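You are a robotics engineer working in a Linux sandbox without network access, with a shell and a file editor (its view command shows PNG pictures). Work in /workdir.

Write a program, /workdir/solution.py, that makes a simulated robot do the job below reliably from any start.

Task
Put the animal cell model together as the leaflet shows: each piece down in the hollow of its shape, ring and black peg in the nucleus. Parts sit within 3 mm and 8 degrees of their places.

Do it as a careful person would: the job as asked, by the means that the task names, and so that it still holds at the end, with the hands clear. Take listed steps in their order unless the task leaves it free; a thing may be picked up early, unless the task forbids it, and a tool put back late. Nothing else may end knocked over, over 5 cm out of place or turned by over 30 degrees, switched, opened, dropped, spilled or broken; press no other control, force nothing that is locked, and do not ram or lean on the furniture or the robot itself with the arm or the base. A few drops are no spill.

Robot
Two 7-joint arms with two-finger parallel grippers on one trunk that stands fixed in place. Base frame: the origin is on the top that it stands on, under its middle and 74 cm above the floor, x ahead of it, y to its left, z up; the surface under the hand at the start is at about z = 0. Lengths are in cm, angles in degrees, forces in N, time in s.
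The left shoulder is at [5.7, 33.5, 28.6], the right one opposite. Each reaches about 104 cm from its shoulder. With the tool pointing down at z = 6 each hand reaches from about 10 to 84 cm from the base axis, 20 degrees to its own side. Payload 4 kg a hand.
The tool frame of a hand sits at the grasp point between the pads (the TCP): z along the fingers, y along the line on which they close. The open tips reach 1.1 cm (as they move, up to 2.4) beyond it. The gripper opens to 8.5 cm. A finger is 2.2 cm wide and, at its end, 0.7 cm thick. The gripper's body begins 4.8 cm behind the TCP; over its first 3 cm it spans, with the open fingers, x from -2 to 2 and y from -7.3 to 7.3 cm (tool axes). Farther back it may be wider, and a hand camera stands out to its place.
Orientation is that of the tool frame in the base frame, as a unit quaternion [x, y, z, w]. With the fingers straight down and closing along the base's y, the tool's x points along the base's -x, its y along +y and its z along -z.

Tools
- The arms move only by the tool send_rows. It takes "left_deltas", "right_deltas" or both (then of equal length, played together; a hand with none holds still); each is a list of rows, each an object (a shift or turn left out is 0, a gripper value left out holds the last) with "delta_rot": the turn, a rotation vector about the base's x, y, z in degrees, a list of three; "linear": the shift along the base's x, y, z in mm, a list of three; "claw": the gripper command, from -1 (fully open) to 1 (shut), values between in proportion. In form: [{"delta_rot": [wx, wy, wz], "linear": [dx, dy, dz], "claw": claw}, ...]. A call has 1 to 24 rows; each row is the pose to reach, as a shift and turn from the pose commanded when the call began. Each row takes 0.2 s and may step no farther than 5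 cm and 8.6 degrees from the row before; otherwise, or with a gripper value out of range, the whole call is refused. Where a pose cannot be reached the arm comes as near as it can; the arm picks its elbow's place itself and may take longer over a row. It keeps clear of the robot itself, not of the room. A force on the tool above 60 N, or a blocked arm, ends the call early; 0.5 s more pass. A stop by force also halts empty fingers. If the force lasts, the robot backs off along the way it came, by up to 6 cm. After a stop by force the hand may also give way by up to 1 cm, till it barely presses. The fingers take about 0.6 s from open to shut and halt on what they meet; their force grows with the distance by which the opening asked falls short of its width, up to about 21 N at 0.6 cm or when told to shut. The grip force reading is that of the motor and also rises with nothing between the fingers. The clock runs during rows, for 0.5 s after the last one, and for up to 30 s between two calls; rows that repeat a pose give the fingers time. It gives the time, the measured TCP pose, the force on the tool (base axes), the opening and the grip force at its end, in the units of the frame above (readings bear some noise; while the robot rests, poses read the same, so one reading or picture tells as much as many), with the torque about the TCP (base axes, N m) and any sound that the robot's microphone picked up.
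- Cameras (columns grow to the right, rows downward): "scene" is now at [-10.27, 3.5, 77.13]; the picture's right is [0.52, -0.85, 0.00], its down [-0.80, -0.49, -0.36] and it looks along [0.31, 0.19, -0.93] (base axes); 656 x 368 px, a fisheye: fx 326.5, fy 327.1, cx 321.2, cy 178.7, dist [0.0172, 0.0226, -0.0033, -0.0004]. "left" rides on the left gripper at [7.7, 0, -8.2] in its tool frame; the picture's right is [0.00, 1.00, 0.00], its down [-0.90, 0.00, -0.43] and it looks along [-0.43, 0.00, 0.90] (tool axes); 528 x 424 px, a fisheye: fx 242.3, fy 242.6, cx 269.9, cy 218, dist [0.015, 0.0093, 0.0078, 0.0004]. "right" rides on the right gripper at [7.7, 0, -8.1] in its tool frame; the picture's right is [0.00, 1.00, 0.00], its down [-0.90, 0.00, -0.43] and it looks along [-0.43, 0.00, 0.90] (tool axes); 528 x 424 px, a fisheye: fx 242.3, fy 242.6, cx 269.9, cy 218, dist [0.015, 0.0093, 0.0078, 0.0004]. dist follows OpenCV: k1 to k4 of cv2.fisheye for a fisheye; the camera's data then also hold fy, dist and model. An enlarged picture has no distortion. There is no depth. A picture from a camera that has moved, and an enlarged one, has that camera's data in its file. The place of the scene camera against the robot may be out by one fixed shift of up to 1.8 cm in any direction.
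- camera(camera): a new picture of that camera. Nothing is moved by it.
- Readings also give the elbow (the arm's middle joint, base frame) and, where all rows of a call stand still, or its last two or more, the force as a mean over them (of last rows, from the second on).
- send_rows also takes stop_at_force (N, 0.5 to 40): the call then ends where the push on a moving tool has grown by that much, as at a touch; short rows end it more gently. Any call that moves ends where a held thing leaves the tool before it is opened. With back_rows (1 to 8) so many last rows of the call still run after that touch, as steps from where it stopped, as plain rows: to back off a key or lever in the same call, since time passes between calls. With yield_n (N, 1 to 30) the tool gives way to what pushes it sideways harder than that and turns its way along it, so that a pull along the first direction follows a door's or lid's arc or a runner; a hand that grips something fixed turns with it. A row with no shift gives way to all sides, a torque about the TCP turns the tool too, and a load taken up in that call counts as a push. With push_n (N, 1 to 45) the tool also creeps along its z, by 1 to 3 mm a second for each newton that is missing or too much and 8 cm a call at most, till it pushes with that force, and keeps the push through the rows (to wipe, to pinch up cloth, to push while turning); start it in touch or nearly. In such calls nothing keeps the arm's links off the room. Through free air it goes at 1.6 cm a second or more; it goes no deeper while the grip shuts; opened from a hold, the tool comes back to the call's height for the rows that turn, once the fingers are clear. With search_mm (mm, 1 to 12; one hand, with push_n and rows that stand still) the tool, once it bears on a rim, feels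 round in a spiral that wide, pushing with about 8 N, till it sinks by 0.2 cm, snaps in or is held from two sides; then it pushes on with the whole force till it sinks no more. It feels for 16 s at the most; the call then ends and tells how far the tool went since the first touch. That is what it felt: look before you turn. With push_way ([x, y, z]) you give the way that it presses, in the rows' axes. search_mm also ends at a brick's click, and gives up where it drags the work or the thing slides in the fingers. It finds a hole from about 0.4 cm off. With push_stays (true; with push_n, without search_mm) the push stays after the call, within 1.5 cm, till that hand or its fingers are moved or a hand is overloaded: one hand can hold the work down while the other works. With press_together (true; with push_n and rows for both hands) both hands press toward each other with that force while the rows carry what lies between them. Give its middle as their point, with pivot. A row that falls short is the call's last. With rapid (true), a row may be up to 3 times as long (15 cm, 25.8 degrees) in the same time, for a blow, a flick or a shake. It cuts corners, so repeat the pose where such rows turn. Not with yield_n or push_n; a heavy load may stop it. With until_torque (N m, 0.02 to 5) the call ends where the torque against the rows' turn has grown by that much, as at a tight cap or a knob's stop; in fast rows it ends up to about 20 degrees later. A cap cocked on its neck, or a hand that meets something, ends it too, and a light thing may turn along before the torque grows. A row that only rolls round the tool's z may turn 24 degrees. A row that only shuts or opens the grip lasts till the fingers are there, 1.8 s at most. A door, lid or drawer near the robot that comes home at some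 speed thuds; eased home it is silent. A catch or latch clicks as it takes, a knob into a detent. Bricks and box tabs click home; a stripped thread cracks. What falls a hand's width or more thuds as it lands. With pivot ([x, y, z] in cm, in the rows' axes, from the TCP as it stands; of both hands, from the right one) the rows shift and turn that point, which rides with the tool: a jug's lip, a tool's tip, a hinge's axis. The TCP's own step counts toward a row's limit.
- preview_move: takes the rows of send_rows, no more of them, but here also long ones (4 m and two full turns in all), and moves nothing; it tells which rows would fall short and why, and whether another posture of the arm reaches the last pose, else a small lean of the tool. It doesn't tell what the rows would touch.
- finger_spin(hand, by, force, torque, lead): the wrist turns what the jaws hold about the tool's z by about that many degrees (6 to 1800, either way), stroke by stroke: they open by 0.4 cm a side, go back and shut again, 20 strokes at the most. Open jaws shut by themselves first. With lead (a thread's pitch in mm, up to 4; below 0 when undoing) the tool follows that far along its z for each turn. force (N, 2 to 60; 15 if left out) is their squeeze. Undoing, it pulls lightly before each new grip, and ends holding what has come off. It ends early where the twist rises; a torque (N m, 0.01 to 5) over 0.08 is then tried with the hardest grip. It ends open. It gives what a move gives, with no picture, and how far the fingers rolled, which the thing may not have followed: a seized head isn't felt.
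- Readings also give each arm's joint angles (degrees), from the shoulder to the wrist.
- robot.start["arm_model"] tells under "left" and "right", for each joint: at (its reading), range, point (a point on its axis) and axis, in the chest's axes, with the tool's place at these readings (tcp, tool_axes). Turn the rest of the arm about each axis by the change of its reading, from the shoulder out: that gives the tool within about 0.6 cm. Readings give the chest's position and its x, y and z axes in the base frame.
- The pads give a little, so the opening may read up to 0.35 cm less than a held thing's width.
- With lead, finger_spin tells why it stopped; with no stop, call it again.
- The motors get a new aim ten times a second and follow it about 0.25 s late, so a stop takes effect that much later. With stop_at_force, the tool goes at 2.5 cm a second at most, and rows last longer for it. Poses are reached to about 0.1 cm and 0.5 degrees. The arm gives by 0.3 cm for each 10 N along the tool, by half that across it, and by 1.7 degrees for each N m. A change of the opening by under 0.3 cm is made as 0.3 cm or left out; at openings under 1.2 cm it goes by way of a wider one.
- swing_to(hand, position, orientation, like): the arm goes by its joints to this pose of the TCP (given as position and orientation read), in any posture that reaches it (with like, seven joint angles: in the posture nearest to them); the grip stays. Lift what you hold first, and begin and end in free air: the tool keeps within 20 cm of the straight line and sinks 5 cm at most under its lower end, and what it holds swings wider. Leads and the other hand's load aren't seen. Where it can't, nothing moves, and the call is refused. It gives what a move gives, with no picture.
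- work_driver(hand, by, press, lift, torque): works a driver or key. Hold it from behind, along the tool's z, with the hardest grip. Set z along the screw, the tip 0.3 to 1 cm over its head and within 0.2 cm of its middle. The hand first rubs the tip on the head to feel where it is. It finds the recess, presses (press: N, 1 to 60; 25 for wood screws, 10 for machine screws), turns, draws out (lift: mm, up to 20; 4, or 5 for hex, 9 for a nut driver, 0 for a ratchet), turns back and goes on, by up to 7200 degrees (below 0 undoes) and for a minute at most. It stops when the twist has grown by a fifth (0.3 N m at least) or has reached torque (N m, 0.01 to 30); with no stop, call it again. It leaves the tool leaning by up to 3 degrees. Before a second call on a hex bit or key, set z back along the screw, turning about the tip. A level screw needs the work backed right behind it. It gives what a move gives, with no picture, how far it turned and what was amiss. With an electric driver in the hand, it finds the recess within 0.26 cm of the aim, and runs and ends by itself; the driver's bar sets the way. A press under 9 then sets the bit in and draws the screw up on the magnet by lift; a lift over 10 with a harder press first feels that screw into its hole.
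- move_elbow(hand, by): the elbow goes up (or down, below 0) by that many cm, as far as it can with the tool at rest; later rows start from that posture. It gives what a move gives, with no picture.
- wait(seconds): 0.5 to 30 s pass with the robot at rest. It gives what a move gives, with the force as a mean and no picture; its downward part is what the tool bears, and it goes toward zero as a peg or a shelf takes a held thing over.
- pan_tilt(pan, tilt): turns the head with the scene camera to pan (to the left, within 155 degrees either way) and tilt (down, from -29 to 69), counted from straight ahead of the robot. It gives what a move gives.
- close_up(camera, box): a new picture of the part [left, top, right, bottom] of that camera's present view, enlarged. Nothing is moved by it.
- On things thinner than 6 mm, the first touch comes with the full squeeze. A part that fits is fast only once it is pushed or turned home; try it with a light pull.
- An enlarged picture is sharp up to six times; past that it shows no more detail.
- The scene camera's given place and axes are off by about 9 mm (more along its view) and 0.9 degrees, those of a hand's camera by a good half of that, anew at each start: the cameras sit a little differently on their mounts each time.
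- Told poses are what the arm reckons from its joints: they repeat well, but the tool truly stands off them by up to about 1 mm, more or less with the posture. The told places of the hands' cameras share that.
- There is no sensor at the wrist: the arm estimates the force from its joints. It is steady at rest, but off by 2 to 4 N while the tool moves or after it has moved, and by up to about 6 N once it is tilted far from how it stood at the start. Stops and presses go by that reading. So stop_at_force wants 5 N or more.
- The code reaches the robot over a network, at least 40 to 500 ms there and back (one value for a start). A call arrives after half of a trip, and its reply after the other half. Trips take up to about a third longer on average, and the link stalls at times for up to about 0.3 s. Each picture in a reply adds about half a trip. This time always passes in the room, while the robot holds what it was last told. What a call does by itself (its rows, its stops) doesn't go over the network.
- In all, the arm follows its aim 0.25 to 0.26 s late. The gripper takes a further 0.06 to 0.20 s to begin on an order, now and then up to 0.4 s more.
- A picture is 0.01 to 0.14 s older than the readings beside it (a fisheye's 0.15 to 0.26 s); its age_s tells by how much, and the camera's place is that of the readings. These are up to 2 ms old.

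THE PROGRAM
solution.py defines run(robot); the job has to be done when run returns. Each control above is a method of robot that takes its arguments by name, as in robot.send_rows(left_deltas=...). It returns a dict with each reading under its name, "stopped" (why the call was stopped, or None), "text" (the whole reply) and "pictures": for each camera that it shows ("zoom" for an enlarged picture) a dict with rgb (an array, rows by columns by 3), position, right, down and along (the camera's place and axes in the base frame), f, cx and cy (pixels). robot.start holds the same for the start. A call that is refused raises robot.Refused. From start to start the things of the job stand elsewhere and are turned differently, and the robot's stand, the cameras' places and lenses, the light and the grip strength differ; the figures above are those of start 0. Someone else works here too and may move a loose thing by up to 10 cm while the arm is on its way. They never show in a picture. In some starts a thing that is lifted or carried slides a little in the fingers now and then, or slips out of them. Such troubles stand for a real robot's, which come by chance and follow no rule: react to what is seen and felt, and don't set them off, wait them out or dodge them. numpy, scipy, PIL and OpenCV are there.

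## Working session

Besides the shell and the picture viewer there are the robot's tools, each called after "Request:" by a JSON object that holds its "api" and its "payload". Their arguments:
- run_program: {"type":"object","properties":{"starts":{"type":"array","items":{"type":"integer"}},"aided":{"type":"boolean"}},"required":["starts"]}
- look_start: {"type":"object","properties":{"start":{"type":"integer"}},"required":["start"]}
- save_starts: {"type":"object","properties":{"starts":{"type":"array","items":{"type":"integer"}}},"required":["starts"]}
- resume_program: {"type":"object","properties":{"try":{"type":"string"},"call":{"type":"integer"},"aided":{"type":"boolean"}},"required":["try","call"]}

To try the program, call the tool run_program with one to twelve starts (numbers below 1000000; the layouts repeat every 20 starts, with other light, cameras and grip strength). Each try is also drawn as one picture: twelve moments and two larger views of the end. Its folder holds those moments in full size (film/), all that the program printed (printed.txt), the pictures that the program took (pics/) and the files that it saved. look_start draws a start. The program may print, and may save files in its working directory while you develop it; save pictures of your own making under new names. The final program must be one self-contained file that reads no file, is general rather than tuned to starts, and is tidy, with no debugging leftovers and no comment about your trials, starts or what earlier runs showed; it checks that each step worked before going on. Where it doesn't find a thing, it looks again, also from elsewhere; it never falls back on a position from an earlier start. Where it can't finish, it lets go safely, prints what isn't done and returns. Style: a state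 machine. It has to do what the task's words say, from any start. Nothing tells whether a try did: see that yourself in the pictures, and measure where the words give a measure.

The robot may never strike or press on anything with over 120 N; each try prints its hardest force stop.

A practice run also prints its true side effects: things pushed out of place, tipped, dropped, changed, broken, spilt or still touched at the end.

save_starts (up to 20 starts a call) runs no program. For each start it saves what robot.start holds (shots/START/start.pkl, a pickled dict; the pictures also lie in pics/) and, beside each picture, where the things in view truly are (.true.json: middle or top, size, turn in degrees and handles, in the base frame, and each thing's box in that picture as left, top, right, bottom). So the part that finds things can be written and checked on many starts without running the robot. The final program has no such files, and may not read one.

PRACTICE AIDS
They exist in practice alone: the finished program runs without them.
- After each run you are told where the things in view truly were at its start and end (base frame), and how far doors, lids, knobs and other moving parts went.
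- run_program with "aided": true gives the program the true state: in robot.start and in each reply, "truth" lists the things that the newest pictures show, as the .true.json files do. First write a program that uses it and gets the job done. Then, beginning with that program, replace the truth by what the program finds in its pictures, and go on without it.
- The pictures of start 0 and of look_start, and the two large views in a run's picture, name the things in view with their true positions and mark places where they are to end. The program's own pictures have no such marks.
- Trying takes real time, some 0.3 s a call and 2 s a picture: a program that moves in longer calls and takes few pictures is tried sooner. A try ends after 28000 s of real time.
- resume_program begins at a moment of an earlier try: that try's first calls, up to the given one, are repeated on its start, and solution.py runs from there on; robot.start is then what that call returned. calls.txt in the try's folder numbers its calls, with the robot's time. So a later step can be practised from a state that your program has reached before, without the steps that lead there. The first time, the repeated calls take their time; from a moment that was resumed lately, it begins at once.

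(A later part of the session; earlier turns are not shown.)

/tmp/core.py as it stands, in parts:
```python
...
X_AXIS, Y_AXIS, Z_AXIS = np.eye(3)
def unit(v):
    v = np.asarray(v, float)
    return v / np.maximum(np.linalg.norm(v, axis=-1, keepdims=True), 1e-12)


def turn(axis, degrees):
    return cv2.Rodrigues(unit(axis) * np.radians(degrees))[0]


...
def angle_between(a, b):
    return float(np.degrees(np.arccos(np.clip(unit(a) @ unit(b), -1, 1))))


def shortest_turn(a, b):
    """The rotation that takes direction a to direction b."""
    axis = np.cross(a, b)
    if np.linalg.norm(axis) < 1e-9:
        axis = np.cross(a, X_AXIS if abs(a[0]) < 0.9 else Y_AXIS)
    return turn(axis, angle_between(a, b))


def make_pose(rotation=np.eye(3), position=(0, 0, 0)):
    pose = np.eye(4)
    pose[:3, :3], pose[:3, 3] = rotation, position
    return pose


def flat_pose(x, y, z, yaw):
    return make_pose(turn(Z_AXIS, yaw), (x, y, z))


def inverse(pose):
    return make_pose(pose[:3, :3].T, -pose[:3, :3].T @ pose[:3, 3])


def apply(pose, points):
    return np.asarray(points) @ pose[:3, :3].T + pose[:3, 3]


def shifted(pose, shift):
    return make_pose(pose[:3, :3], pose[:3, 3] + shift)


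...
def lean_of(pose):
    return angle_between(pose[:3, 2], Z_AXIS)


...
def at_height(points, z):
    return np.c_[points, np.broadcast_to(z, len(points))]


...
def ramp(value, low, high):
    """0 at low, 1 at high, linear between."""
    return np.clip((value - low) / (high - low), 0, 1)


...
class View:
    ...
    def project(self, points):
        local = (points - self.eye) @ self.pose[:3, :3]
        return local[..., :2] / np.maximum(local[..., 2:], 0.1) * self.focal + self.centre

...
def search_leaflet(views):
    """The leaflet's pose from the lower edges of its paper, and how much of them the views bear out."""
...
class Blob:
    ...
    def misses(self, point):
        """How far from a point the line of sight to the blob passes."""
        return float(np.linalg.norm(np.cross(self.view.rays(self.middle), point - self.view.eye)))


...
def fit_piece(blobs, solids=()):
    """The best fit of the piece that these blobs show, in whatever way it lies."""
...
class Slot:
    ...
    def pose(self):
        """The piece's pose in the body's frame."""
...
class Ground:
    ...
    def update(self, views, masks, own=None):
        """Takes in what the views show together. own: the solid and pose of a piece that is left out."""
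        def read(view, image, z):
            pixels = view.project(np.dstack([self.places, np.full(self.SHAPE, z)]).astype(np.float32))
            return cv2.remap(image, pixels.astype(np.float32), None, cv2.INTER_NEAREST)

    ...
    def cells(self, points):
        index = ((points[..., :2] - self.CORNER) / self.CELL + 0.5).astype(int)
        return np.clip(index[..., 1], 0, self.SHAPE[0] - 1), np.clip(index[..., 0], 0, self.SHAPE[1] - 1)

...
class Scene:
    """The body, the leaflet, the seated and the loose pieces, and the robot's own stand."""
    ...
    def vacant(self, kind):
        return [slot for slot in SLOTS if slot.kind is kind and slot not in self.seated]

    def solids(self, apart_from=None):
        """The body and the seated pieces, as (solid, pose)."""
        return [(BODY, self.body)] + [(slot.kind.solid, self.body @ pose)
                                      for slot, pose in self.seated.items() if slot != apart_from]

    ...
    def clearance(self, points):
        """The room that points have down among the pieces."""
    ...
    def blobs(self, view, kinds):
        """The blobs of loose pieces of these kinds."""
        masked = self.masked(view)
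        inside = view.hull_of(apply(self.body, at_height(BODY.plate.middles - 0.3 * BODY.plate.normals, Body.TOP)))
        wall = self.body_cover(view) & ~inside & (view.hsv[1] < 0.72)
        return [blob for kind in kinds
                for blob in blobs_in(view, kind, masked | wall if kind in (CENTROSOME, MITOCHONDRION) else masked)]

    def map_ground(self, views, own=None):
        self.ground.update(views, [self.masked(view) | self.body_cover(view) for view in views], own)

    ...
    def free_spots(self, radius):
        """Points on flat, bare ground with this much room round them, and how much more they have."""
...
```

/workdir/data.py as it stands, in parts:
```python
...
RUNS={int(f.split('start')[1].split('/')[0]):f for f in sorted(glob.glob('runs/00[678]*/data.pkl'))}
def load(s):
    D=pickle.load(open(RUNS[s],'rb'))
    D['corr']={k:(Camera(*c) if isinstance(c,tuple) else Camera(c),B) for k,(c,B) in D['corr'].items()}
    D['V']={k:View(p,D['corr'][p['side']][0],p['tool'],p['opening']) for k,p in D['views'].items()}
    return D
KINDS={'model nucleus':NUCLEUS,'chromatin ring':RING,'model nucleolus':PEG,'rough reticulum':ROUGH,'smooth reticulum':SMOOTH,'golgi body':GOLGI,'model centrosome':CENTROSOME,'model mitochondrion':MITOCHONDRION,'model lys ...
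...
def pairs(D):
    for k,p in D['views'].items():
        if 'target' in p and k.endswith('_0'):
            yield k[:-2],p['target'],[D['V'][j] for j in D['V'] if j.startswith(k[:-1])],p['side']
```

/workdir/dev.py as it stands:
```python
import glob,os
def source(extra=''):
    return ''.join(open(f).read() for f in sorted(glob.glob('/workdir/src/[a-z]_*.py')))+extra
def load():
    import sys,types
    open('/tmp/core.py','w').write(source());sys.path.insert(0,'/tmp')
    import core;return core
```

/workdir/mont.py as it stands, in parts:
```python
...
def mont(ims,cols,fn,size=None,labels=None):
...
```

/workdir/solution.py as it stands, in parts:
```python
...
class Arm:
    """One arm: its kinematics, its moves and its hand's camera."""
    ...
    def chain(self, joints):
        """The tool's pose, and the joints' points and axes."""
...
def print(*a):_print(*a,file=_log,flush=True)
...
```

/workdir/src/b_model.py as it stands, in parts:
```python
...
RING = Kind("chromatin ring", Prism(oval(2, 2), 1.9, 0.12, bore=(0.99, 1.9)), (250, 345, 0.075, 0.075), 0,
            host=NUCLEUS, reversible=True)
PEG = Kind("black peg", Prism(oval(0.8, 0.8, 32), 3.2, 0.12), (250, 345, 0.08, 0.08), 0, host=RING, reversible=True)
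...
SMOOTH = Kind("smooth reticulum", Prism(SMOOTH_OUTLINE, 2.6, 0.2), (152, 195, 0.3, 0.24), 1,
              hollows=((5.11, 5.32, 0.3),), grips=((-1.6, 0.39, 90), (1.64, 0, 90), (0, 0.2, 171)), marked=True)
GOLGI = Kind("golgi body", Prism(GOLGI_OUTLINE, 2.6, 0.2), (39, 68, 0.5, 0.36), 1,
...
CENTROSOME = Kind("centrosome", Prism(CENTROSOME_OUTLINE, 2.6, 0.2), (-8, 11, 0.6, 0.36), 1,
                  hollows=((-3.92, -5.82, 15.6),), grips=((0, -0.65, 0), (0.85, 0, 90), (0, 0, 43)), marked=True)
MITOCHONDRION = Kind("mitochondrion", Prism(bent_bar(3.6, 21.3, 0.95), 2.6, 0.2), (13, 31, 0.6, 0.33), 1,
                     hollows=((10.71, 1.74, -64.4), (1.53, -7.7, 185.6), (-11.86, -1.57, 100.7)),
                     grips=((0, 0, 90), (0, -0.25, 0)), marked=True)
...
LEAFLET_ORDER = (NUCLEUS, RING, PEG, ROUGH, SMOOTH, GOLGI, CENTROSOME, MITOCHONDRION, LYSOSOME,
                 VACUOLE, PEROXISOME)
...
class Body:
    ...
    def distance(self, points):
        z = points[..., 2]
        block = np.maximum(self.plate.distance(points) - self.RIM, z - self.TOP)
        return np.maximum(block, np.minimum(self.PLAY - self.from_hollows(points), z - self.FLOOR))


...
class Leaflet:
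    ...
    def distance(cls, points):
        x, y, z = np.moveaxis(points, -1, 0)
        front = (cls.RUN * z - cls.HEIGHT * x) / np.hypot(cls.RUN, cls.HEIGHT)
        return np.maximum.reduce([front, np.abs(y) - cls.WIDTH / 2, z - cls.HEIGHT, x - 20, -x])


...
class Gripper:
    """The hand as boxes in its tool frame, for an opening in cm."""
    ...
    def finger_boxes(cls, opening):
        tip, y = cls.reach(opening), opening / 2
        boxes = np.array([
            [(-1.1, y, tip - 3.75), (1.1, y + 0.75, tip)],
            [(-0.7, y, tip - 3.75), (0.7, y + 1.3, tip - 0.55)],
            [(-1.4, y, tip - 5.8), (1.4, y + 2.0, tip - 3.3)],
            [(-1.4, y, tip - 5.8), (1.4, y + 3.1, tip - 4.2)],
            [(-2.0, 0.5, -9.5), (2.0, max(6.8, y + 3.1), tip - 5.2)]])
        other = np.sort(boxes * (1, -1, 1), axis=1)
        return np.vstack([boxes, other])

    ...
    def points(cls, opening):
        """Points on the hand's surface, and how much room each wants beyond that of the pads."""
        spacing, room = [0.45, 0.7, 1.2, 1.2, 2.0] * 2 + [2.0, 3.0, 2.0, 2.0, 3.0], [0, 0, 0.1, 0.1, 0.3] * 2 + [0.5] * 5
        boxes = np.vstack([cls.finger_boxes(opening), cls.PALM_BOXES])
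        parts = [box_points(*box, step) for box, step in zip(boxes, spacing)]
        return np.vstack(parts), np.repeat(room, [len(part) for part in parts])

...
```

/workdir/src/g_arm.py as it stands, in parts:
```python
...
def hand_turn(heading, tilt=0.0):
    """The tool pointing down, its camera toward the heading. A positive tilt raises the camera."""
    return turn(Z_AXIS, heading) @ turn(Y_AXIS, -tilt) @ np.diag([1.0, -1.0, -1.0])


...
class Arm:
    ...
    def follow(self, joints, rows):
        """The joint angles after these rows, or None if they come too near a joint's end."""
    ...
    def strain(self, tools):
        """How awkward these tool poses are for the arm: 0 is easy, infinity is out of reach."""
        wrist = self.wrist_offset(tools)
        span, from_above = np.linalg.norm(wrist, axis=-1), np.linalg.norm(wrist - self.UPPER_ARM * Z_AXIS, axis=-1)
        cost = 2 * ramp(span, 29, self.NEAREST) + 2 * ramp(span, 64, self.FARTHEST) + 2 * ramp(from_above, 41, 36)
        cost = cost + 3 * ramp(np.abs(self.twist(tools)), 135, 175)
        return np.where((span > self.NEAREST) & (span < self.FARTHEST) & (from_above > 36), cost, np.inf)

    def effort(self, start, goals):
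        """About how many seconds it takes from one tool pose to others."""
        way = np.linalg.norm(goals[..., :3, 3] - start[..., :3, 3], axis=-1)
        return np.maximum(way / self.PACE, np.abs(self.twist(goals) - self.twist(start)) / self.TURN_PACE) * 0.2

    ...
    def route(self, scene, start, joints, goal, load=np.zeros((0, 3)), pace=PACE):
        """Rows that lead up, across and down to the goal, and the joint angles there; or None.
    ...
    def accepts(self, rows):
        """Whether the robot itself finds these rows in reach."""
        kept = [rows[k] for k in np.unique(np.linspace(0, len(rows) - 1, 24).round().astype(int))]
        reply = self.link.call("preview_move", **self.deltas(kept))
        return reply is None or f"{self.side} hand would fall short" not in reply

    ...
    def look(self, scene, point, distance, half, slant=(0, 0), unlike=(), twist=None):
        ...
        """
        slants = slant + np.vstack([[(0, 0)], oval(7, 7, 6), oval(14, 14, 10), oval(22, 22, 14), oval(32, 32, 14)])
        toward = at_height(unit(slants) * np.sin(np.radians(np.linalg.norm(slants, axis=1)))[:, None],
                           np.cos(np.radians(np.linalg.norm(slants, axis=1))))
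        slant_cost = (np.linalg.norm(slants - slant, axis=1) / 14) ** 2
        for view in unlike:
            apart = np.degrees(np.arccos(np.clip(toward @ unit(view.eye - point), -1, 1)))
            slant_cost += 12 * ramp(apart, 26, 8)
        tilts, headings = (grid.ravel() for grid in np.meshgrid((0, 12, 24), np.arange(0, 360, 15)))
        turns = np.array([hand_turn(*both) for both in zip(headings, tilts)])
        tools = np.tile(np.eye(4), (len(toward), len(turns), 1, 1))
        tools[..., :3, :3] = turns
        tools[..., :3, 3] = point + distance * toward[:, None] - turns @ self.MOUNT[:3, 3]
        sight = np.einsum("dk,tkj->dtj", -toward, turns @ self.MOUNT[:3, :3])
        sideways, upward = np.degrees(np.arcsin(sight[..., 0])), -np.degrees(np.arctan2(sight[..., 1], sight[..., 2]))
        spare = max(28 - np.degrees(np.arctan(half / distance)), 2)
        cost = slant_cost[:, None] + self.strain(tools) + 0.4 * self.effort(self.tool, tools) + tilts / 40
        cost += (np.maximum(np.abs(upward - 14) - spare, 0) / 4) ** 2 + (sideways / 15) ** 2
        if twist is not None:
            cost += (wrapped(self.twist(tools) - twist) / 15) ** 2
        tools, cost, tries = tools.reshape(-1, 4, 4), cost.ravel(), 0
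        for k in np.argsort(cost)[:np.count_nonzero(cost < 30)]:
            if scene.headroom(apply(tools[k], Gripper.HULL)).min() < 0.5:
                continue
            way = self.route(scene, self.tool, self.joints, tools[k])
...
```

```bash
cd /workdir && grep -rh "fall short" runs/*/printed.txt runs/*/log.txt runs/*/calls.txt 2>/dev/null | head -5 | cut -c1-700; grep -h -i "preview" runs/00[2-5]*/solution.py | head; grep -h "home" runs/008_start51/log.txt | cut -c1-200; head -12 runs/008_start51/calls.txt | cut -c1-160; python3 - <<'E'
from data import *
class L:pass
l=L();l.start=pickle.load(open('shots/0/start.pkl','rb'));l.readings=l.start
for s in('left','right'):
    a=Arm(l,s);print(a.chain(a.HOME)[0][:3,3].round(1),a.shoulder,np.degrees(a.limits).round().tolist())
print([k for k in l.start])
E
```

```text
left hand would fall short: row 1, 2, 3 (row 1: joint 4 at its end (1 is at the shoulder); short by 5.9 cm and 0.0 degrees; another posture of the arm reaches the last pose) ['stopped', 'text', 'left hand would fall short', 'pictures']
    r=robot.preview_move(left_deltas=[{'linear':[-250,100,-200]},{'linear':[-250,100,-100]},{'linear':[-100,0,0],'delta_rot':[0,0,-150]}]);print(r['text'],list(r))
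    r=robot.preview_move(left_deltas=[{'linear':[-100,0,0],'delta_rot':[0,0,200]},{'linear':[-100,0,0],'delta_rot':[0,0,300]}]);print(r['text'],list(r))
    r=robot.preview_move(left_deltas=[{'linear':[-380,-180,-200],'delta_rot':[0,0,30]}]);print(r['text'],list(r))
home True 3.7 [-30.7, 15.6, -14.5, 79.7, 3.7, 85.0, 131.6] clock: 3.7 left_position: [42.11, 18.46, 35.27] left_orientation: [0.0, 1.0, 0.0, 0.001] left_force:
home True 5.7 [-20.4, 15.0, -0.7, 80.0, 0.3, 85.1, 104.6] clock: 9.4 left_position: [45.64, 47.26, 35.57] left_orientation: [0.738, -0.675, -0.001, 0.0] left_
home True 5.0 [-18.4, 15.0, 2.3, 79.9, -0.6, 85.2, -134.1] clock: 75.7 left_position: [45.69, 47.38, 35.59] left_orientation: [0.218, 0.976, -0.001, -0.001] le
home True 7.1 [-18.0, 15.3, 2.9, 79.6, -0.8, 85.6, -104.0] clock: 139.0 left_position: [45.7, 47.35, 35.56] left_orientation: [0.218, 0.976, -0.001, -0.001] le
1 3.7 s send_rows
2 7.1 s send_rows
3 9.4 s swing_to
4 9.6 s preview_move
5 12.8 s send_rows
6 12.8 s close_up
7 13.3 s preview_move
8 15.1 s send_rows
9 15.2 s close_up
10 15.3 s preview_move
11 17.5 s send_rows
12 17.6 s close_up
[45.7 47.3 35.5] [ 5.99 33.01 28.58] [[-175.0, 175.0], [-126.0, 126.0], [-175.0, 175.0], [2.0, 145.0], [-175.0, 175.0], [-117.0, 117.0], [-175.0, 175.0]]
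[ 45.7 -47.3  35.5] [  5.99 -32.99  28.58] [[-175.0, 175.0], [-126.0, 126.0], [-175.0, 175.0], [2.0, 145.0], [-175.0, 175.0], [-117.0, 117.0], [-175.0, 175.0]]
['stopped', 'text', 'clock', 'left_position', 'left_orientation', 'left_force', 'left_wrist_torque', 'left_grip_width', 'left_grip_force', 'left_joint angles', 'left_elbow', 'right_position', 'right_orientation', 'right_force', 'right_wrist_torque', 'right_grip_width', 'right_grip_force', 'right_joint angles', 'right_elbow', 'chest position', 'chest axes', 'head pan, tilt', 'pictures', 'arm_model']
```

```bash
cd /workdir && sed -i 's/(13, 31, 0.6, 0.33)/(12, 30, 0.62, 0.35)/' src/b_model.py && python3 - <<'E'
def sub(fn,a,b,n=1):
    s=open(fn).read();assert a in s,(fn,a);open(fn,'w').write(s.replace(a,b,n))
f='/workdir/src/g_arm.py'
sub(f,'np.meshgrid((0, 12, 24), np.arange','np.meshgrid((-24, -12, 0, 12, 24), np.arange')
sub(f,'+ tilts / 40','+ np.maximum(tilts / 40, -tilts / 16)')
sub('/workdir/src/b_model.py','grips=((-1.6, 0.39, 90), (1.64, 0, 90), (0, 0.2, 171))','grips=((-1.6, 0.39, 90), (1.64, 0, 90), (0, 0.2, 171))')
E
cat > src/h_plan.py <<'E'


# ---------------------------------------------------------------------------------------------
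# Planning a grasp together with the setting down
# ---------------------------------------------------------------------------------------------

@dataclass
class Hold:
    """The tool's pose in the frame of the piece that it holds, and the width between its pads."""
    tool: np.ndarray
    width: float


@dataclass
class Goal:
    """A pose to bring a piece to: in a slot of the model, or on a free spot to be taken up afresh."""
    pose: np.ndarray
    slot: Slot = None
    cost: float = 0.0


@dataclass
class Plan:
    kind: Kind
    pose: np.ndarray
    hold: Hold
    goal: Goal
    opening: float
    release: float


def slot_goals(scene, kind):
    spins = np.linspace(0, 360, kind.symmetry or 24, endpoint=False)
    return [Goal(scene.body @ slot.pose @ flat_pose(0, 0, 0, spin), slot) for slot in scene.vacant(kind) for spin in spins]


def spot_goals(scene, arm, kind, pose, up):
    """Poses on free spots in easy reach, with this direction of the piece's frame pointing up."""
    spots, room = scene.free_spots(kind.solid.radius)
    reach = np.linalg.norm(spots[:, :2] - arm.shoulder[:2], axis=1)
    cost = (np.linalg.norm(spots - pose[:3, 3], axis=1) / 12 + 3 * ramp(room, 6, 1.5)
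            + 8 * ramp(reach, 32, 22) + 8 * ramp(reach, 52, 66) + 3 * ramp(spots[:, 0], 22, 10))
    rotation, goals = shortest_turn(up, Z_AXIS), []
    height = -(kind.solid.hull @ up).min()
    for _ in range(min(5, len(spots))):
        k = cost.argmin()
        if np.isfinite(cost[k]):
            goals += [Goal(make_pose(turn(Z_AXIS, yaw) @ rotation, spots[k] + (0, 0, height)), None, cost[k])
                      for yaw in range(0, 360, 15)]
        cost[np.linalg.norm(spots - spots[k], axis=1) < 7] = np.inf
    return goals


def resting_ways(kind, pose):
    """The directions of the piece's frame to set upward on a free spot, the most useful first."""
    now = pose[2, :3]
    ways = [Z_AXIS, -Z_AXIS] if kind.reversible else [Z_AXIS]
    for up in sorted(kind.solid.rests, key=lambda up: -up @ now):
        if len(ways) < 7 and all(angle_between(up, other) > 40 for other in ways):
            ways.append(up)
    return [up for up in ways if angle_between(up, now) < 112]


def pinches(kind, ups):
    """Where and how the hand may pinch a piece, with each of these directions up: point, rotation, cost."""
    grips = [(*grip, 0.7 * rank) for rank, grip in enumerate(kind.grips)] or [(0, 0, way, 0) for way in range(0, 180, 15)]
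    if kind.grips and abs(ups[0][2]) < 0.7:
        grips.append((0, 0, np.degrees(np.arctan2(ups[0][1], ups[0][0])) + 90, 5))
    step = 10 if angle_between(*ups) < 45 else 5
    for x, y, direction, cost in grips:
        for heading in (direction + 90, direction - 90):
            for tilt in range(-170, 181, step):
                rotation = hand_turn(heading, tilt)
                local = np.array(ups) @ rotation
                leans = np.degrees(np.arccos(np.clip(-local[:, 2], -1, 1)))
                if leans.max() < 66 and local[:, 0].min() > -0.72 and np.abs(local[:, 1]).max() < 0.6:
                    lowered = 6 * ramp(-local[:, 0], 0.3, 0.72).sum()
                    yield np.array([x, y, 0.0]), rotation, cost + leans[1] / 8 + leans[0] / 30 + lowered + 8 * np.abs(local[:, 1]).max()


def make_hold(solid, point, rotation, floors):
    """The hold whose pads reach as deep as the floors, given as (up, level), allow; None if too shallow."""
    half, pad = Gripper.PAD_HALF_WIDTH, point
    for up, level in floors:
        lowest = pad @ up - half * (abs(rotation[:, 0] @ up) + abs(rotation[:, 2] @ up))
        pad = pad + up * max(level - lowest, 0)
    heights = np.arange(solid.FOOT_CHAMFER - solid.height / 2, solid.height / 2 - solid.chamfer, 0.05)
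    line = (point + np.outer(heights, Z_AXIS) - pad) @ rotation
    if 0.05 * np.sum((np.abs(line[:, 0]) < half - 0.15) & (line[:, 2] < half - 0.15)) < 0.3:
        return None
    wall = (np.vstack([at_height(solid.outline.points, z) for z in heights[::4]]) - pad) @ rotation
    between = wall[(np.abs(wall[:, 0]) < half + 0.05) & (wall[:, 2] < half), 1]
    width = float(np.ptp(between))
    if width > Gripper.FULL - 0.9:
        return None
    offset = (0, (between.max() + between.min()) / 2, half - Gripper.reach(width))
    return Hold(make_pose(rotation, pad + rotation @ offset), width)


def way_out(tool):
    """The steepest direction in which the open fingers slide off what lies between them."""
    return unit(Z_AXIS - tool[:3, 1] * tool[2, 1])


def hand_fits(scene, solid, pose, hold, opening):
    """Whether the hand has room to close on a piece at this pose, and to leave it with this opening."""
    tool = pose @ hold.tool
    for width, lift in ((opening, 0), (hold.width, 0), (opening, 1.2), (opening, 2.6)):
        points, wanted = Gripper.points(round(width, 1))
        points = apply(tool, points) + lift * way_out(tool)
        if (scene.clearance(points) - wanted).min() < 0.1:
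            return False
        near = points[np.linalg.norm(points - pose[:3, 3], axis=1) < solid.radius + 0.5]
        if width == opening and len(near) and solid.distance(apply(inverse(pose), near)).min() < 0.1:
            return False
    return True


def above_pick(scene, solid, pose, hold):
    """Where the hand waits over a piece, clear of it."""
    tool = pose @ hold.tool
    level = max(scene.travel_level, apply(pose, solid.hull)[:, 2].max() + 1.5)
    lowest = apply(tool, Gripper.points(round(hold.width, 1))[0])[:, 2].min()
    return shifted(tool, way_out(tool) * max(level - lowest, 2.5) / way_out(tool)[2])


def above_goal(scene, solid, goal):
    """The pose of the piece when it is carried over its goal."""
    bottom = solid.lowest(goal.pose)
    return shifted(goal.pose, (0, 0, max(scene.travel_level - bottom, (goal.slot.sunk if goal.slot else 0) + 1.2)))


def load_of(solid, hold):
    return apply(inverse(hold.tool), solid.surface[::3])


CARRY_PACE = 3.0


def rehearse(scene, arm, plan):
    """The rows of the whole plan, or None if the arm cannot follow them."""
    solid, hold = plan.kind.solid, plan.hold
    hover, over = above_pick(scene, solid, plan.pose, hold), above_goal(scene, solid, plan.goal) @ hold.tool
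    there = arm.route(scene, arm.tool, arm.joints, hover)
    dip = [plan.pose @ hold.tool, hover]
    joints = there and arm.follow(there[1], dip)
    carry = joints is not None and arm.route(scene, hover, joints, over, load_of(solid, hold))
    down = [plan.goal.pose @ hold.tool]
    if carry and arm.follow(carry[1], down) is not None:
        return there[0] + dip + carry[0] + down
    return None


def make_plan(scene, arm, kind, pose, goals, preview=True):
    """The easiest plan that takes a piece to one of the goals, which all have the same side of it up."""
    solid = kind.solid
    ups = (pose[2, :3], goals[0].pose[2, :3]) if goals else ()
    ways = list(pinches(kind, ups)) if goals else []
    if not ways:
        return None
    sunk = goals[0].slot.sunk if goals[0].slot else 0
    backs, openings, releases = (0, 0.4, 0.75), (1.7, 0.9), (1.2, 0.7)
    rough = np.array([make_pose(rotation, point - rotation[:, 2]) for point, rotation, _ in ways])
    picks, places = pose @ rough, np.array([goal.pose for goal in goals]) @ rough[:, None]
    cost = np.array([way[2] for way in ways]) + arm.strain(picks) + 0.25 * arm.effort(arm.tool, picks)
    cost = cost[:, None] + arm.strain(places) + 0.3 * arm.effort(picks[:, None], places) + [goal.cost for goal in goals]
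    cost = (cost[:, None, :, None, None] + np.reshape([0, 1.5, 3.5], (3, 1, 1, 1))
            + np.reshape([0, 2.0], (2, 1)) + np.array([0, 1.2])).astype(np.float32)

    @lru_cache(maxsize=None)
    def hold_of(way, back):
        floors = [(up, (solid.hull @ up).min() + rim + 0.2 + backs[back]) for up, rim in zip(ups, (0, sunk))]
        return make_hold(solid, *ways[way][:2], floors)

    known = {}

    def fits(place, hold, extra):
        key = (np.round(place @ hold.tool, 2) + 0.0).tobytes(), extra
        if key not in known:
            known[key] = hand_fits(scene, solid, place, hold, min(hold.width + extra, Gripper.FULL))
        return known[key]

    rehearsals = 0
    for _ in range(2500):
        way, back, goal, opening, release = np.unravel_index(cost.argmin(), cost.shape)
        if np.isinf(cost.min()) or rehearsals == 25:
            break
        hold = hold_of(way, back)
        if hold is None:
            cost[way, back] = np.inf
        elif not fits(pose, hold, openings[opening]):
            cost[way, back, :, opening] = np.inf
        elif not fits(goals[goal].pose, hold, releases[release]):
            cost[way, back, goal, :, release] = np.inf
        else:
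            plan = Plan(kind, pose, hold, goals[goal], *np.minimum(hold.width + np.array([openings[opening], releases[release]]), Gripper.FULL))
            rows = rehearse(scene, arm, plan)
            if rows and (not preview or arm.accepts(rows)):
                return plan
            rehearsals += 1
            cost[way] += 0.5
            cost[way, :, goal] = np.inf
    return None


def plan_for_slot(scene, arm, kind, pose, preview=True):
    return make_plan(scene, arm, kind, pose, slot_goals(scene, kind), preview) if lean_of(pose) < 35 else None


def plan_for_spot(scene, arm, kind, pose):
    plans = (make_plan(scene, arm, kind, pose, spot_goals(scene, arm, kind, pose, up)) for up in resting_ways(kind, pose))
    return next(filter(None, plans), None)


def levelled(kind, pose):
    """The pose of a round piece, spun about its axis until its x is level."""
    if kind.symmetry:
        return pose
    x = unit(np.cross(Z_AXIS, pose[:3, 2])) if 2 < lean_of(pose) < 178 else unit(X_AXIS - pose[:3, 2] * pose[0, 2])
    return make_pose(np.c_[x, np.cross(pose[:3, 2], x), pose[:3, 2]], pose[:3, 3])
E
python3 - <<'E'
def sub(fn,a,b,n=1):
    s=open(fn).read();assert a in s,(fn,a);open(fn,'w').write(s.replace(a,b,n))
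E
cat > t_plan.py <<'E'
from data import *
from multiprocessing import Pool
import sys
class L:pass
def one(s):
    D=load(s);V=D['V'];out=[]
    l=L();l.start=pickle.load(open('shots/0/start.pkl','rb'));l.readings=dict(l.start);arms={k:Arm(l,k) for k in('left','right')}
    sc=Scene([a.shoulder for a in arms.values()]);sc.body=D['corr']['left'][1];sc.leaflet,q=search_leaflet([V['first']])
    for k,v in V.items():
        if k.startswith(('survey','tile')):sc.map_ground([v])
    Arm.accepts=lambda self,rows:True
    P=sorted(pairs(D),key=lambda p:LEAFLET_ORDER.index(KINDS[p[1]['name']]))
    for name,t,vs,side in P:
        k=KINDS[t['name']];arm=arms[side]
        bl=[min(sc.blobs(v,[k]),key=lambda b:b.misses(np.array(t['centre'])),default=None) for v in vs[:2]]
        if None in bl or len(bl)<2:out.append(f'{s} {k.name} noblob');continue
        f=fit_piece(bl,sc.solids());pose=levelled(k,f.pose);sc.map_ground(vs[:2],(k.solid,pose))
        T=vs[1].tool;j=np.r_[arm.HOME[:6],0];H=arm.chain(j)[0];w=None
        for r in (0,-1.5,1.5):
            j=np.r_[arm.HOME[:6],r];w=w or arm.route(sc,arm.chain(j)[0],j,T)
        if not w: out.append('noway');continue
        l.readings.update({side+'_position':T[:3,3],side+'_orientation':Rotation.from_matrix(T[:3,:3]).as_quat(),side+'_joint angles':np.degrees(w[1])})
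        t0=time.time();p=plan_for_slot(sc,arm,k,pose);how=''
        if not p:p=plan_for_spot(sc,arm,k,pose);how='SPOT'
        if not p:out.append(f'{s} {k.name} {pose[:3,3].round(1)} lean {lean_of(pose):.0f} NOPLAN {time.time()-t0:.1f}');continue
        tl=lambda T:round(np.degrees(np.arcsin(T[2,0])));pk,pl=pose@p.hold.tool,p.goal.pose@p.hold.tool
        depth=k.solid.height/2-apply(p.hold.tool,[0,0,Gripper.reach(p.hold.width)])[2]
        odd=how or abs(tl(pl))>1 or p.opening-p.hold.width<1.5 or p.release-p.hold.width<1 or depth<1.25 and k not in(RING,PEG) or time.time()-t0>1.5 or f.quality<.6
        if odd or s==5:out.append(f'{s} {k.name[:6]} {how} q{f.quality:.2f} {pose[:2,3].round()} lean {lean_of(pose):.0f} tilt {tl(pk)}/{tl(pl)} w{p.hold.width:.1f} +{p.opening-p.hold.width:.1f}/{p.release-p.hold.width:.1f} d{depth:.2f} t{time.time()-t0:.1f} {p.goal.pose[:2,3].round() if how else ""}')
        slot=p.goal.slot or sc.vacant(k)[0];sc.seated[slot]=slot.pose
    return '\n'.join(out)
for r in Pool(2).map(one,[int(a) for a in sys.argv[1:]] or list(RUNS)):print(r)
E
time python3 t_plan.py
```

```text
5 nucleu  q0.84 [32. 30.] lean 0 tilt 0/0 w5.6 +1.7/1.2 d1.30 t0.1 
5 chroma  q0.80 [23. 27.] lean 0 tilt 40/40 w4.0 +1.7/1.2 d-0.01 t0.2 
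5 black  SPOT q0.84 [37. 20.] lean 90 tilt -30/60 w1.6 +1.7/1.2 d1.15 t0.4 [53. 47.]
5 rough  SPOT q0.87 [48. 34.] lean 0 tilt 0/0 w2.3 +1.7/1.2 d2.40 t0.5 [58. 41.]
5 smooth  q0.89 [ 48. -23.] lean 0 tilt 0/0 w1.4 +1.7/1.2 d1.50 t0.0 
5 golgi   q0.84 [ 46. -35.] lean 0 tilt 0/0 w3.2 +1.7/1.2 d1.50 t0.0 
5 centro SPOT q0.63 [ 18. -31.] lean 90 tilt 40/40 w3.7 +1.7/1.2 d0.59 t0.4 [ 35. -49.]
5 mitoch  q0.85 [22. 35.] lean 0 tilt -20/-20 w4.5 +1.7/1.2 d1.12 t0.0 
5 mitoch  q0.91 [ 29. -38.] lean 0 tilt -10/-10 w2.1 +1.7/1.2 d1.31 t0.0 
5 mitoch  q0.95 [ 39. -27.] lean 0 tilt 0/0 w2.1 +1.7/1.2 d1.50 t0.0 
5 lysoso  q0.92 [38. 44.] lean 0 tilt 0/0 w2.1 +1.7/1.2 d1.50 t0.1 
5 lysoso  q0.95 [ 30. -29.] lean 0 tilt 0/0 w2.1 +1.7/1.2 d1.50 t0.1 
5 vacuol  q0.86 [44. 24.] lean 0 tilt 0/0 w2.5 +1.7/1.2 d1.50 t0.0 
5 peroxi  q0.88 [ 39. -39.] lean 0 tilt 0/0 w2.2 +1.7/1.2 d1.50 t0.0 
13 chroma  q0.74 [27. 34.] lean 0 tilt -10/-10 w4.0 +1.7/1.2 d0.51 t0.1 
13 black   q0.73 [21. 16.] lean 0 tilt -10/-10 w1.6 +1.7/1.2 d0.91 t0.1 
13 rough  SPOT q0.76 [44. 32.] lean 0 tilt 0/0 w2.3 +1.7/1.2 d2.40 t0.5 [42. 47.]
13 centro  q0.85 [ 17. -43.] lean 0 tilt 30/30 w2.6 +1.7/1.2 d0.55 t0.1 
13 mitoch SPOT q0.85 [15. 39.] lean 14 tilt 29/40 w4.5 +1.7/1.2 d1.69 t0.1 [35. 47.]
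13 mitoch  q0.75 [ 24. -43.] lean 0 tilt -10/-10 w2.1 +1.7/1.2 d1.31 t0.0 
13 lysoso  q0.90 [28. 27.] lean 0 tilt -10/-10 w2.1 +1.7/1.2 d1.31 t0.1 
13 lysoso  q0.84 [ 26. -34.] lean 0 tilt -10/-10 w2.1 +1.7/1.2 d1.31 t0.1 
13 vacuol  q0.81 [20. 24.] lean 0 tilt -20/-20 w2.5 +1.7/1.2 d1.12 t0.0 
16 chroma  q0.76 [30. 28.] lean 0 tilt -10/-10 w4.0 +1.7/1.2 d0.51 t0.1 
16 black   q0.73 [21. 46.] lean 0 tilt -10/-10 w1.6 +1.7/1.2 d0.91 t0.1 
16 rough  SPOT q0.81 [49. 40.] lean 9 tilt 2/0 w2.3 +1.7/1.2 d2.40 t0.6 [47. 58.]
16 centro SPOT q0.79 [ 24. -37.] lean 91 tilt -31/60 w3.0 +1.7/1.2 d1.45 t0.1 [ 36. -43.]
16 mitoch SPOT q0.84 [ 33. -10.] lean 89 tilt 9/10 w4.5 +1.7/1.2 d1.47 t0.2 [ 41. -16.]
16 mitoch  q0.81 [ 29. -30.] lean 0 tilt -10/-10 w2.1 +1.7/1.2 d1.31 t0.0 
15 chroma  q0.80 [17. 36.] lean 0 tilt 40/40 w4.0 +1.7/1.2 d-0.01 t0.5 
15 black   q0.66 [30. 32.] lean 0 tilt -10/-10 w1.6 +1.7/1.2 d0.91 t0.1 
15 rough  SPOT q0.86 [41. 38.] lean 0 tilt 0/0 w2.3 +1.7/1.2 d2.40 t0.5 [36. 38.]
15 centro  q0.83 [ 18. -23.] lean 0 tilt -20/-20 w2.6 +1.7/1.2 d1.12 t0.0 
15 mitoch  q0.87 [25. 33.] lean 0 tilt -20/-20 w2.1 +1.7/1.2 d1.12 t0.0 
15 mitoch  q0.82 [ 23. -16.] lean 17 tilt -8/-10 w4.5 +1.7/1.2 d1.31 t0.1 
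15 vacuol  q0.91 [16. 46.] lean 13 tilt -28/-20 w2.5 +1.7/1.2 d1.12 t0.1 
20 chroma  q0.75 [20. 27.] lean 14 tilt 36/50 w4.0 +1.7/1.2 d-0.14 t0.1 
20 rough  SPOT q0.78 [42. 47.] lean 0 tilt 0/0 w2.3 +1.7/1.2 d2.40 t0.5 [42. 56.]
20 centro SPOT q0.70 [ 42. -38.] lean 91 tilt 61/-30 w3.0 +1.7/1.2 d1.85 t0.1 [ 41. -40.]
20 mitoch  q0.75 [26. 31.] lean 0 tilt -10/-10 w4.5 +1.7/1.2 d1.31 t0.0 
20 mitoch  q0.72 [ 22. -21.] lean 0 tilt -20/-20 w2.1 +1.7/1.2 d1.12 t0.0 
20 vacuol  q0.70 [20. 50.] lean 17 tilt -28/-20 w2.5 +1.7/1.2 d1.12 t0.1 
26 chroma  q0.71 [21. 44.] lean 14 tilt 49/40 w4.0 +1.7/1.2 d-0.01 t0.4 
26 black peg [51.8 23.4  0.8] lean 90 NOPLAN 1.0
26 rough  SPOT q0.75 [47. 43.] lean 0 tilt 0/0 w2.3 +1.7/1.2 d2.40 t0.4 [46. 58.]
26 centro  q0.88 [ 23. -30.] lean 0 tilt -20/-20 w3.0 +1.7/1.2 d1.12 t0.0 
26 vacuol  q0.78 [26. 35.] lean 0 tilt 20/20 w2.5 +1.7/1.2 d1.12 t0.0 
29 chroma  q0.81 [22. 17.] lean 0 tilt -10/-10 w4.0 +1.7/1.2 d0.51 t0.1 
29 black   q0.82 [23. 25.] lean 0 tilt -20/-20 w1.6 +1.7/1.2 d0.72 t0.1 
29 rough  SPOT q0.77 [37. 37.] lean 0 tilt 0/0 w2.3 +1.7/1.2 d2.40 t0.5 [48. 46.]
29 centro  q0.80 [ 22. -22.] lean 0 tilt -20/-20 w3.0 +1.7/1.2 d1.12 t0.0 
29 mitoch SPOT q0.83 [ 26. -47.] lean 90 tilt 60/-30 w4.5 +1.7/1.2 d1.85 t0.1 [ 32. -52.]
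29 lysoso  q0.94 [ 26. -34.] lean 0 tilt -10/-10 w2.1 +1.7/1.2 d1.31 t0.1 
29 vacuol SPOT q0.69 [18. 31.] lean 0 tilt 30/30 w3.8 +1.7/1.2 d1.85 t0.2 [35. 47.]
38 nucleu  q0.86 [33. 31.] lean 0 tilt -10/-10 w5.6 +1.7/1.2 d1.11 t0.1 
38 chroma  q0.77 [24. 32.] lean 0 tilt 40/40 w4.0 +1.7/1.2 d-0.01 t0.1 
38 black peg [46.5 37.9  0.8] lean 87 NOPLAN 1.3
38 rough  SPOT q0.85 [42. 51.] lean 0 tilt 0/0 w2.3 +1.7/1.2 d2.40 t0.2 [36. 42.]
38 centro  q0.66 [ 17. -12.] lean 0 tilt 10/10 w2.6 +1.7/1.2 d1.31 t0.1 
38 mitoch  q0.71 [ 20. -22.] lean 0 tilt -20/-20 w2.1 +1.7/1.2 d1.12 t0.0 
38 mitoch  q0.82 [44. -2.] lean 1 tilt 9/10 w4.5 +1.7/1.2 d1.31 t0.0 
38 lysoso  q0.94 [21. 40.] lean 0 tilt -20/-20 w2.1 +1.7/1.2 d1.12 t0.1 
38 lysoso  q0.68 [ 25. -18.] lean 0 tilt 10/10 w2.1 +1.7/1.2 d1.31 t0.1 
38 vacuol  q0.89 [18. 52.] lean 0 tilt -10/-10 w2.5 +1.7/1.2 d1.31 t0.0 
51 black   q0.74 [23. 34.] lean 0 tilt -20/-20 w1.6 +1.7/1.2 d0.72 t0.1 
51 rough   q0.85 [15. 51.] lean 5 tilt 45/50 w2.2 +1.7/1.2 d-0.09 t0.2 
51 smooth  q0.50 [ 42. -16.] lean 0 tilt 0/0 w1.4 +1.7/1.2 d1.50 t0.0 
51 golgi   q0.57 [ 38. -25.] lean 0 tilt 0/0 w3.2 +1.7/1.2 d1.50 t0.0 
51 centro SPOT q0.46 [ 14. -10.] lean 19 tilt 13/30 w3.0 +1.7/1.2 d1.85 t0.2 [ 38. -36.]
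51 mitoch  q0.56 [ 23. -28.] lean 0 tilt -20/-20 w4.5 +1.7/1.2 d1.12 t0.0 
51 lysoso  q0.96 [45. 30.] lean 0 tilt -10/-10 w2.1 +1.7/1.2 d1.31 t0.1 
51 vacuol  q0.87 [21. 42.] lean 0 tilt -20/-20 w2.5 +1.7/1.2 d1.12 t0.0 
51 peroxi  q0.70 [ 29. -29.] lean 0 tilt -10/-10 w2.2 +1.7/1.2 d1.31 t0.0 
real	0m59.910s
user	1m45.275s
sys	0m3.248s
```

```bash
cd /workdir && python3 - <<'E'
def sub(fn,a,b,n=1):
    s=open(fn).read();assert a in s,(fn,a);open(fn,'w').write(s.replace(a,b,n))
f='src/b_model.py'
sub(f,'''            [(-0.7, y, tip - 3.75), (0.7, y + 1.3, tip - 0.55)],
''','''            [(-0.7, y, tip - 3.75), (0.7, y + 1.1, tip - 0.62)],
            [(-0.7, y, tip - 3.75), (0.7, y + 1.3, tip - 0.95)],
''')
sub(f,'''        spacing, room = [0.45, 0.7, 1.2, 1.2, 2.0] * 2 + [2.0, 3.0, 2.0, 2.0, 3.0], [0, 0, 0.1, 0.1, 0.3] * 2 + [0.5] * 5
''','''        spacing = [0.45, 0.8, 0.8, 1.2, 1.2, 2.0] * 2 + [2.0, 3.0, 2.0, 2.0, 3.0]
        room = [0, 0, 0, 0.1, 0.1, 0.3] * 2 + [0.5] * 5
''')
f='src/h_plan.py'
sub(f,'leans[1] / 8 + leans[0] / 30','leans[1] / 5 + leans[0] / 30')
sub(f,'def pinches(kind, ups):','def pinches(kind, ups, most_lean):')
sub(f,'if leans.max() < 66 and','if leans[0] < 66 and leans[1] < most_lean and')
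sub(f,'ways = list(pinches(kind, ups)) if goals else []','ways = list(pinches(kind, ups, 31 if goals[0].slot else 66)) if goals else []')
sub(f,'(0, 0.4, 0.75)','(0, 0.35, 0.68)')
E
cat > t_dbg.py <<'E'
from data import *
import sys,core
class L:pass
ims=[]
for s,kn in ((26,PEG),(38,PEG),(5,CENTROSOME),(16,MITOCHONDRION)):
    D=load(s);V=D['V']
    l=L();l.start=pickle.load(open('shots/0/start.pkl','rb'));l.readings=dict(l.start);arms={k:Arm(l,k) for k in('left','right')}
    sc=Scene([a.shoulder for a in arms.values()]);sc.body=D['corr']['left'][1];sc.leaflet,q=search_leaflet([V['first']])
    for k,v in V.items():
        if k.startswith(('survey','tile')):sc.map_ground([v])
    for name,t,vs,side in pairs(D):
        k=KINDS[t['name']]
        if k is not kn or t['tilt']<40:continue
        bl=[min(sc.blobs(v,[k]),key=lambda b:b.misses(np.array(t['centre'])),default=None) for v in vs[:2]]
        f=fit_piece(bl,sc.solids());pose=levelled(k,f.pose);sc.map_ground(vs[:2],(k.solid,pose))
        print(s,pose[:3].round(2).tolist(),sc.leaflet[:2,3],k.solid.lowest(pose))
        g=np.dstack(np.meshgrid(np.arange(-7,7,.05),np.arange(-7,7,.05)))+pose[:2,3]
        P=np.dstack([g,0*g[...,0]+.6]);ims.append(cv2.remap(vs[0].rgb,vs[0].project(P).astype(np.float32),None,1))
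        h=sc.ground.height[sc.ground.cells(P)];ims.append(np.dstack([h*60,(h>.3)*100,(k.solid.distance(apply(inverse(pose),P+(0,0,.3)))<0)*255]).astype(np.uint8))
        ups=(pose[2,:3],Z_AXIS)
        for pt,R,c in sorted(pinches(k,ups,66),key=lambda w:w[2])[:8]:
            h=make_hold(k.solid,pt,R,[(u,(k.solid.hull@u).min()+.2) for u in ups])
            if h is None: print('  none',pt,round(c,1));continue
            T=pose@h.tool;p,w=Gripper.points(round(h.width+.9,1));r=sc.clearance(apply(T,p))-w;p2,w2=Gripper.points(round(h.width,1));r2=sc.clearance(apply(T,p2))-w2
            print('  ',round(c,1),round(h.width,1),T[:3,2].round(2),'strain',arms[side].strain(T).round(1),r.min().round(2),p[r.argmin()].round(1),r2.min().round(2),p2[r2.argmin()].round(1),k.solid.distance(apply(h.tool,p)).min().round(2))
mont(ims,8,'v/a.png',(200,200))
E
python3 t_dbg.py
```

```text
26 [[-0.98, 0.0, -0.18, 51.78], [-0.18, -0.0, 0.98, 23.4], [0.0, 1.0, 0.0, 0.75]] [53.2  6.8] -0.04956855047102926
   8.9 1.6 [ 0.17 -0.89 -0.42] strain 0.0 -4.29 [-6.   0.  -8.4] -4.29 [-6.   0.  -8.4] 0.45
   10.9 1.6 [ 0.16 -0.85 -0.5 ] strain 0.0 -2.45 [-3.8 -0.9 -6.2] -2.45 [-3.8 -0.9 -6.2] 0.45
   11.0 1.6 [ 0.27 -0.87 -0.41] strain 0.0 -3.1 [-3.8 -0.9 -6.2] -3.1 [-3.8 -0.9 -6.2] 0.43
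   11.0 1.6 [ 0.06 -0.91 -0.41] strain 0.0 -4.35 [-6.   0.  -8.4] -4.35 [-6.   0.  -8.4] 0.43
   12.7 1.6 [ 0.15 -0.8  -0.58] strain 0.0 -1.69 [-3.8 -0.9 -6.2] -1.69 [-3.8 -0.9 -6.2] 0.45
   13.0 1.6 [ 0.03 -0.87 -0.49] strain 0.0 -2.8 [-3.8 -0.9 -6.2] -2.8 [-3.8 -0.9 -6.2] 0.44
   13.0 1.6 [ 0.29 -0.83 -0.49] strain 0.0 -2.35 [-3.8 -0.9 -6.2] -2.35 [-3.8 -0.9 -6.2] 0.44
   14.6 1.6 [ 0.14 -0.75 -0.64] strain 0.0 -1.95 [ 2.  -6.8 -2.8] -1.98 [ 2.  -6.8 -2.8] 0.45
38 [[-0.09, 0.05, -0.99, 46.47], [-1.0, -0.0, 0.09, 37.95], [0.0, 1.0, 0.05, 0.84]] [47.2  7.8] -0.044891227787741905
   8.8 1.6 [ 0.88 -0.08 -0.47] strain inf -1.78 [-2.  -6.8 -4.5] -1.79 [-2.  -6.8 -4.5] 0.45
   10.8 1.6 [ 0.83 -0.08 -0.55] strain inf -1.22 [-2.  -6.8 -4.5] -0.63 [-2.  -6.8 -4.5] 0.45
   10.9 1.6 [ 0.89  0.03 -0.46] strain inf -2.18 [ -3.8   4.3 -10.1] -2.18 [ -3.8   4.3 -10.1] 0.43
   10.9 1.6 [ 0.87 -0.19 -0.46] strain inf -3.66 [-2.  -6.8 -4.5] -3.67 [-2.  -6.8 -4.5] 0.43
   12.6 1.6 [ 0.78 -0.07 -0.62] strain inf -0.42 [-1.1  1.2  2.4] -0.44 [-1.1  0.8  2.4] 0.45
   12.9 1.6 [ 0.85  0.05 -0.53] strain inf -1.62 [ -4.5   3.8 -10. ] -1.62 [ -4.5   3.8 -10. ] 0.44
   12.9 1.6 [ 0.82 -0.21 -0.53] strain inf -3.12 [-2.  -6.8 -4.5] -3.13 [-2.  -6.8 -4.5] 0.44
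   12.9 1.6 [ 0.86 -0.29 -0.42] strain inf -5.01 [-2.  -6.8 -4.5] -5.02 [-2.  -6.8 -4.5] 0.43
5 [[-0.12, -0.1, -0.99, 18.45], [0.78, 0.6, -0.15, -30.96], [0.61, -0.79, 0.01, 0.85]] [52.8  3.6] 0.04958592041935661
   11.1 3.7 [ 0.9   0.1  -0.43] strain inf -5.7 [  3.8   0.9 -14. ] -5.7 [  3.8   0.9 -14. ] 0.44
   13.0 3.7 [ 0.86  0.09 -0.5 ] strain inf -5.79 [  1.9   0.9 -14. ] -5.79 [  1.9   0.9 -14. ] 0.44
   13.9 3.7 [ 0.89  0.14 -0.43] strain inf -5.54 [ -6.   0. -10.] -5.54 [ -6.   0. -10.] 0.43
   14.9 3.7 [ 0.81  0.07 -0.58] strain inf -5.75 [  0.    0.9 -14. ] -5.75 [  0.    0.9 -14. ] 0.44
   15.8 3.7 [ 0.85  0.13 -0.5 ] strain inf -5.69 [  2.4   0.  -14. ] -5.69 [  2.4   0.  -14. ] 0.43
   16.7 3.7 [ 0.76  0.06 -0.64] strain inf -5.6 [ -3.8   0.9 -12. ] -5.6 [ -3.8   0.9 -12. ] 0.44
   17.7 3.7 [ 0.43 -0.02 -0.9 ] strain inf -5.45 [  6.6  -0.8 -14.5] -5.45 [  6.6  -0.8 -14.5] 0.45
   17.7 3.7 [ 0.81  0.13 -0.58] strain inf -5.91 [ -3.    0.  -11.7] -5.91 [ -3.    0.  -11.7] 0.43
16 [[-1.0, -0.02, -0.0, 33.26], [0.0, -0.02, 1.0, -10.19], [-0.02, 1.0, 0.02, 1.3]] [52.4  6. ] 0.057745676498833554
   9.7 4.5 [ 0.01 -0.9  -0.44] strain 1.4 -2.39 [-6.   3.8 -8.4] -2.39 [-6.   3.8 -8.4] 0.43
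   11.7 4.5 [ 0.01 -0.85 -0.52] strain 1.3 -1.39 [-3.8 -2.6 -6.2] -1.39 [-3.8 -2.6 -6.2] 0.43
   13.5 4.5 [ 0.01 -0.8  -0.59] strain 1.3 -0.97 [-6.  -3.8 -8.4] -0.98 [-2.   0.5 -3. ] 0.43
   13.9 4.5 [ 0.   -0.9  -0.44] strain 1.3 -2.32 [-6.  -3.8 -8.4] -2.32 [-6.  -3.8 -8.4] 0.43
   15.4 4.5 [ 0.01 -0.75 -0.66] strain 1.2 -0.76 [-1.4 -2.7 -1.3] -0.76 [-1.4 -2.2 -1.1] 0.43
   15.8 4.5 [ 0.   -0.85 -0.52] strain 1.2 -1.39 [-3.8 -2.6 -6.2] -1.39 [-3.8 -2.6 -6.2] 0.43
   16.1 4.5 [ 0.02 -0.4  -0.92] strain 0.0 -0.03 [ 1.4  2.7 -1.3] -0.19 [ 1.4  2.2 -1.1] 0.43
   16.4 4.5 [ 0.02 -0.48 -0.88] strain 0.0 -0.19 [ 1.4  2.7 -1.3] -0.34 [ 1.4  2.2 -1.1] 0.43
```

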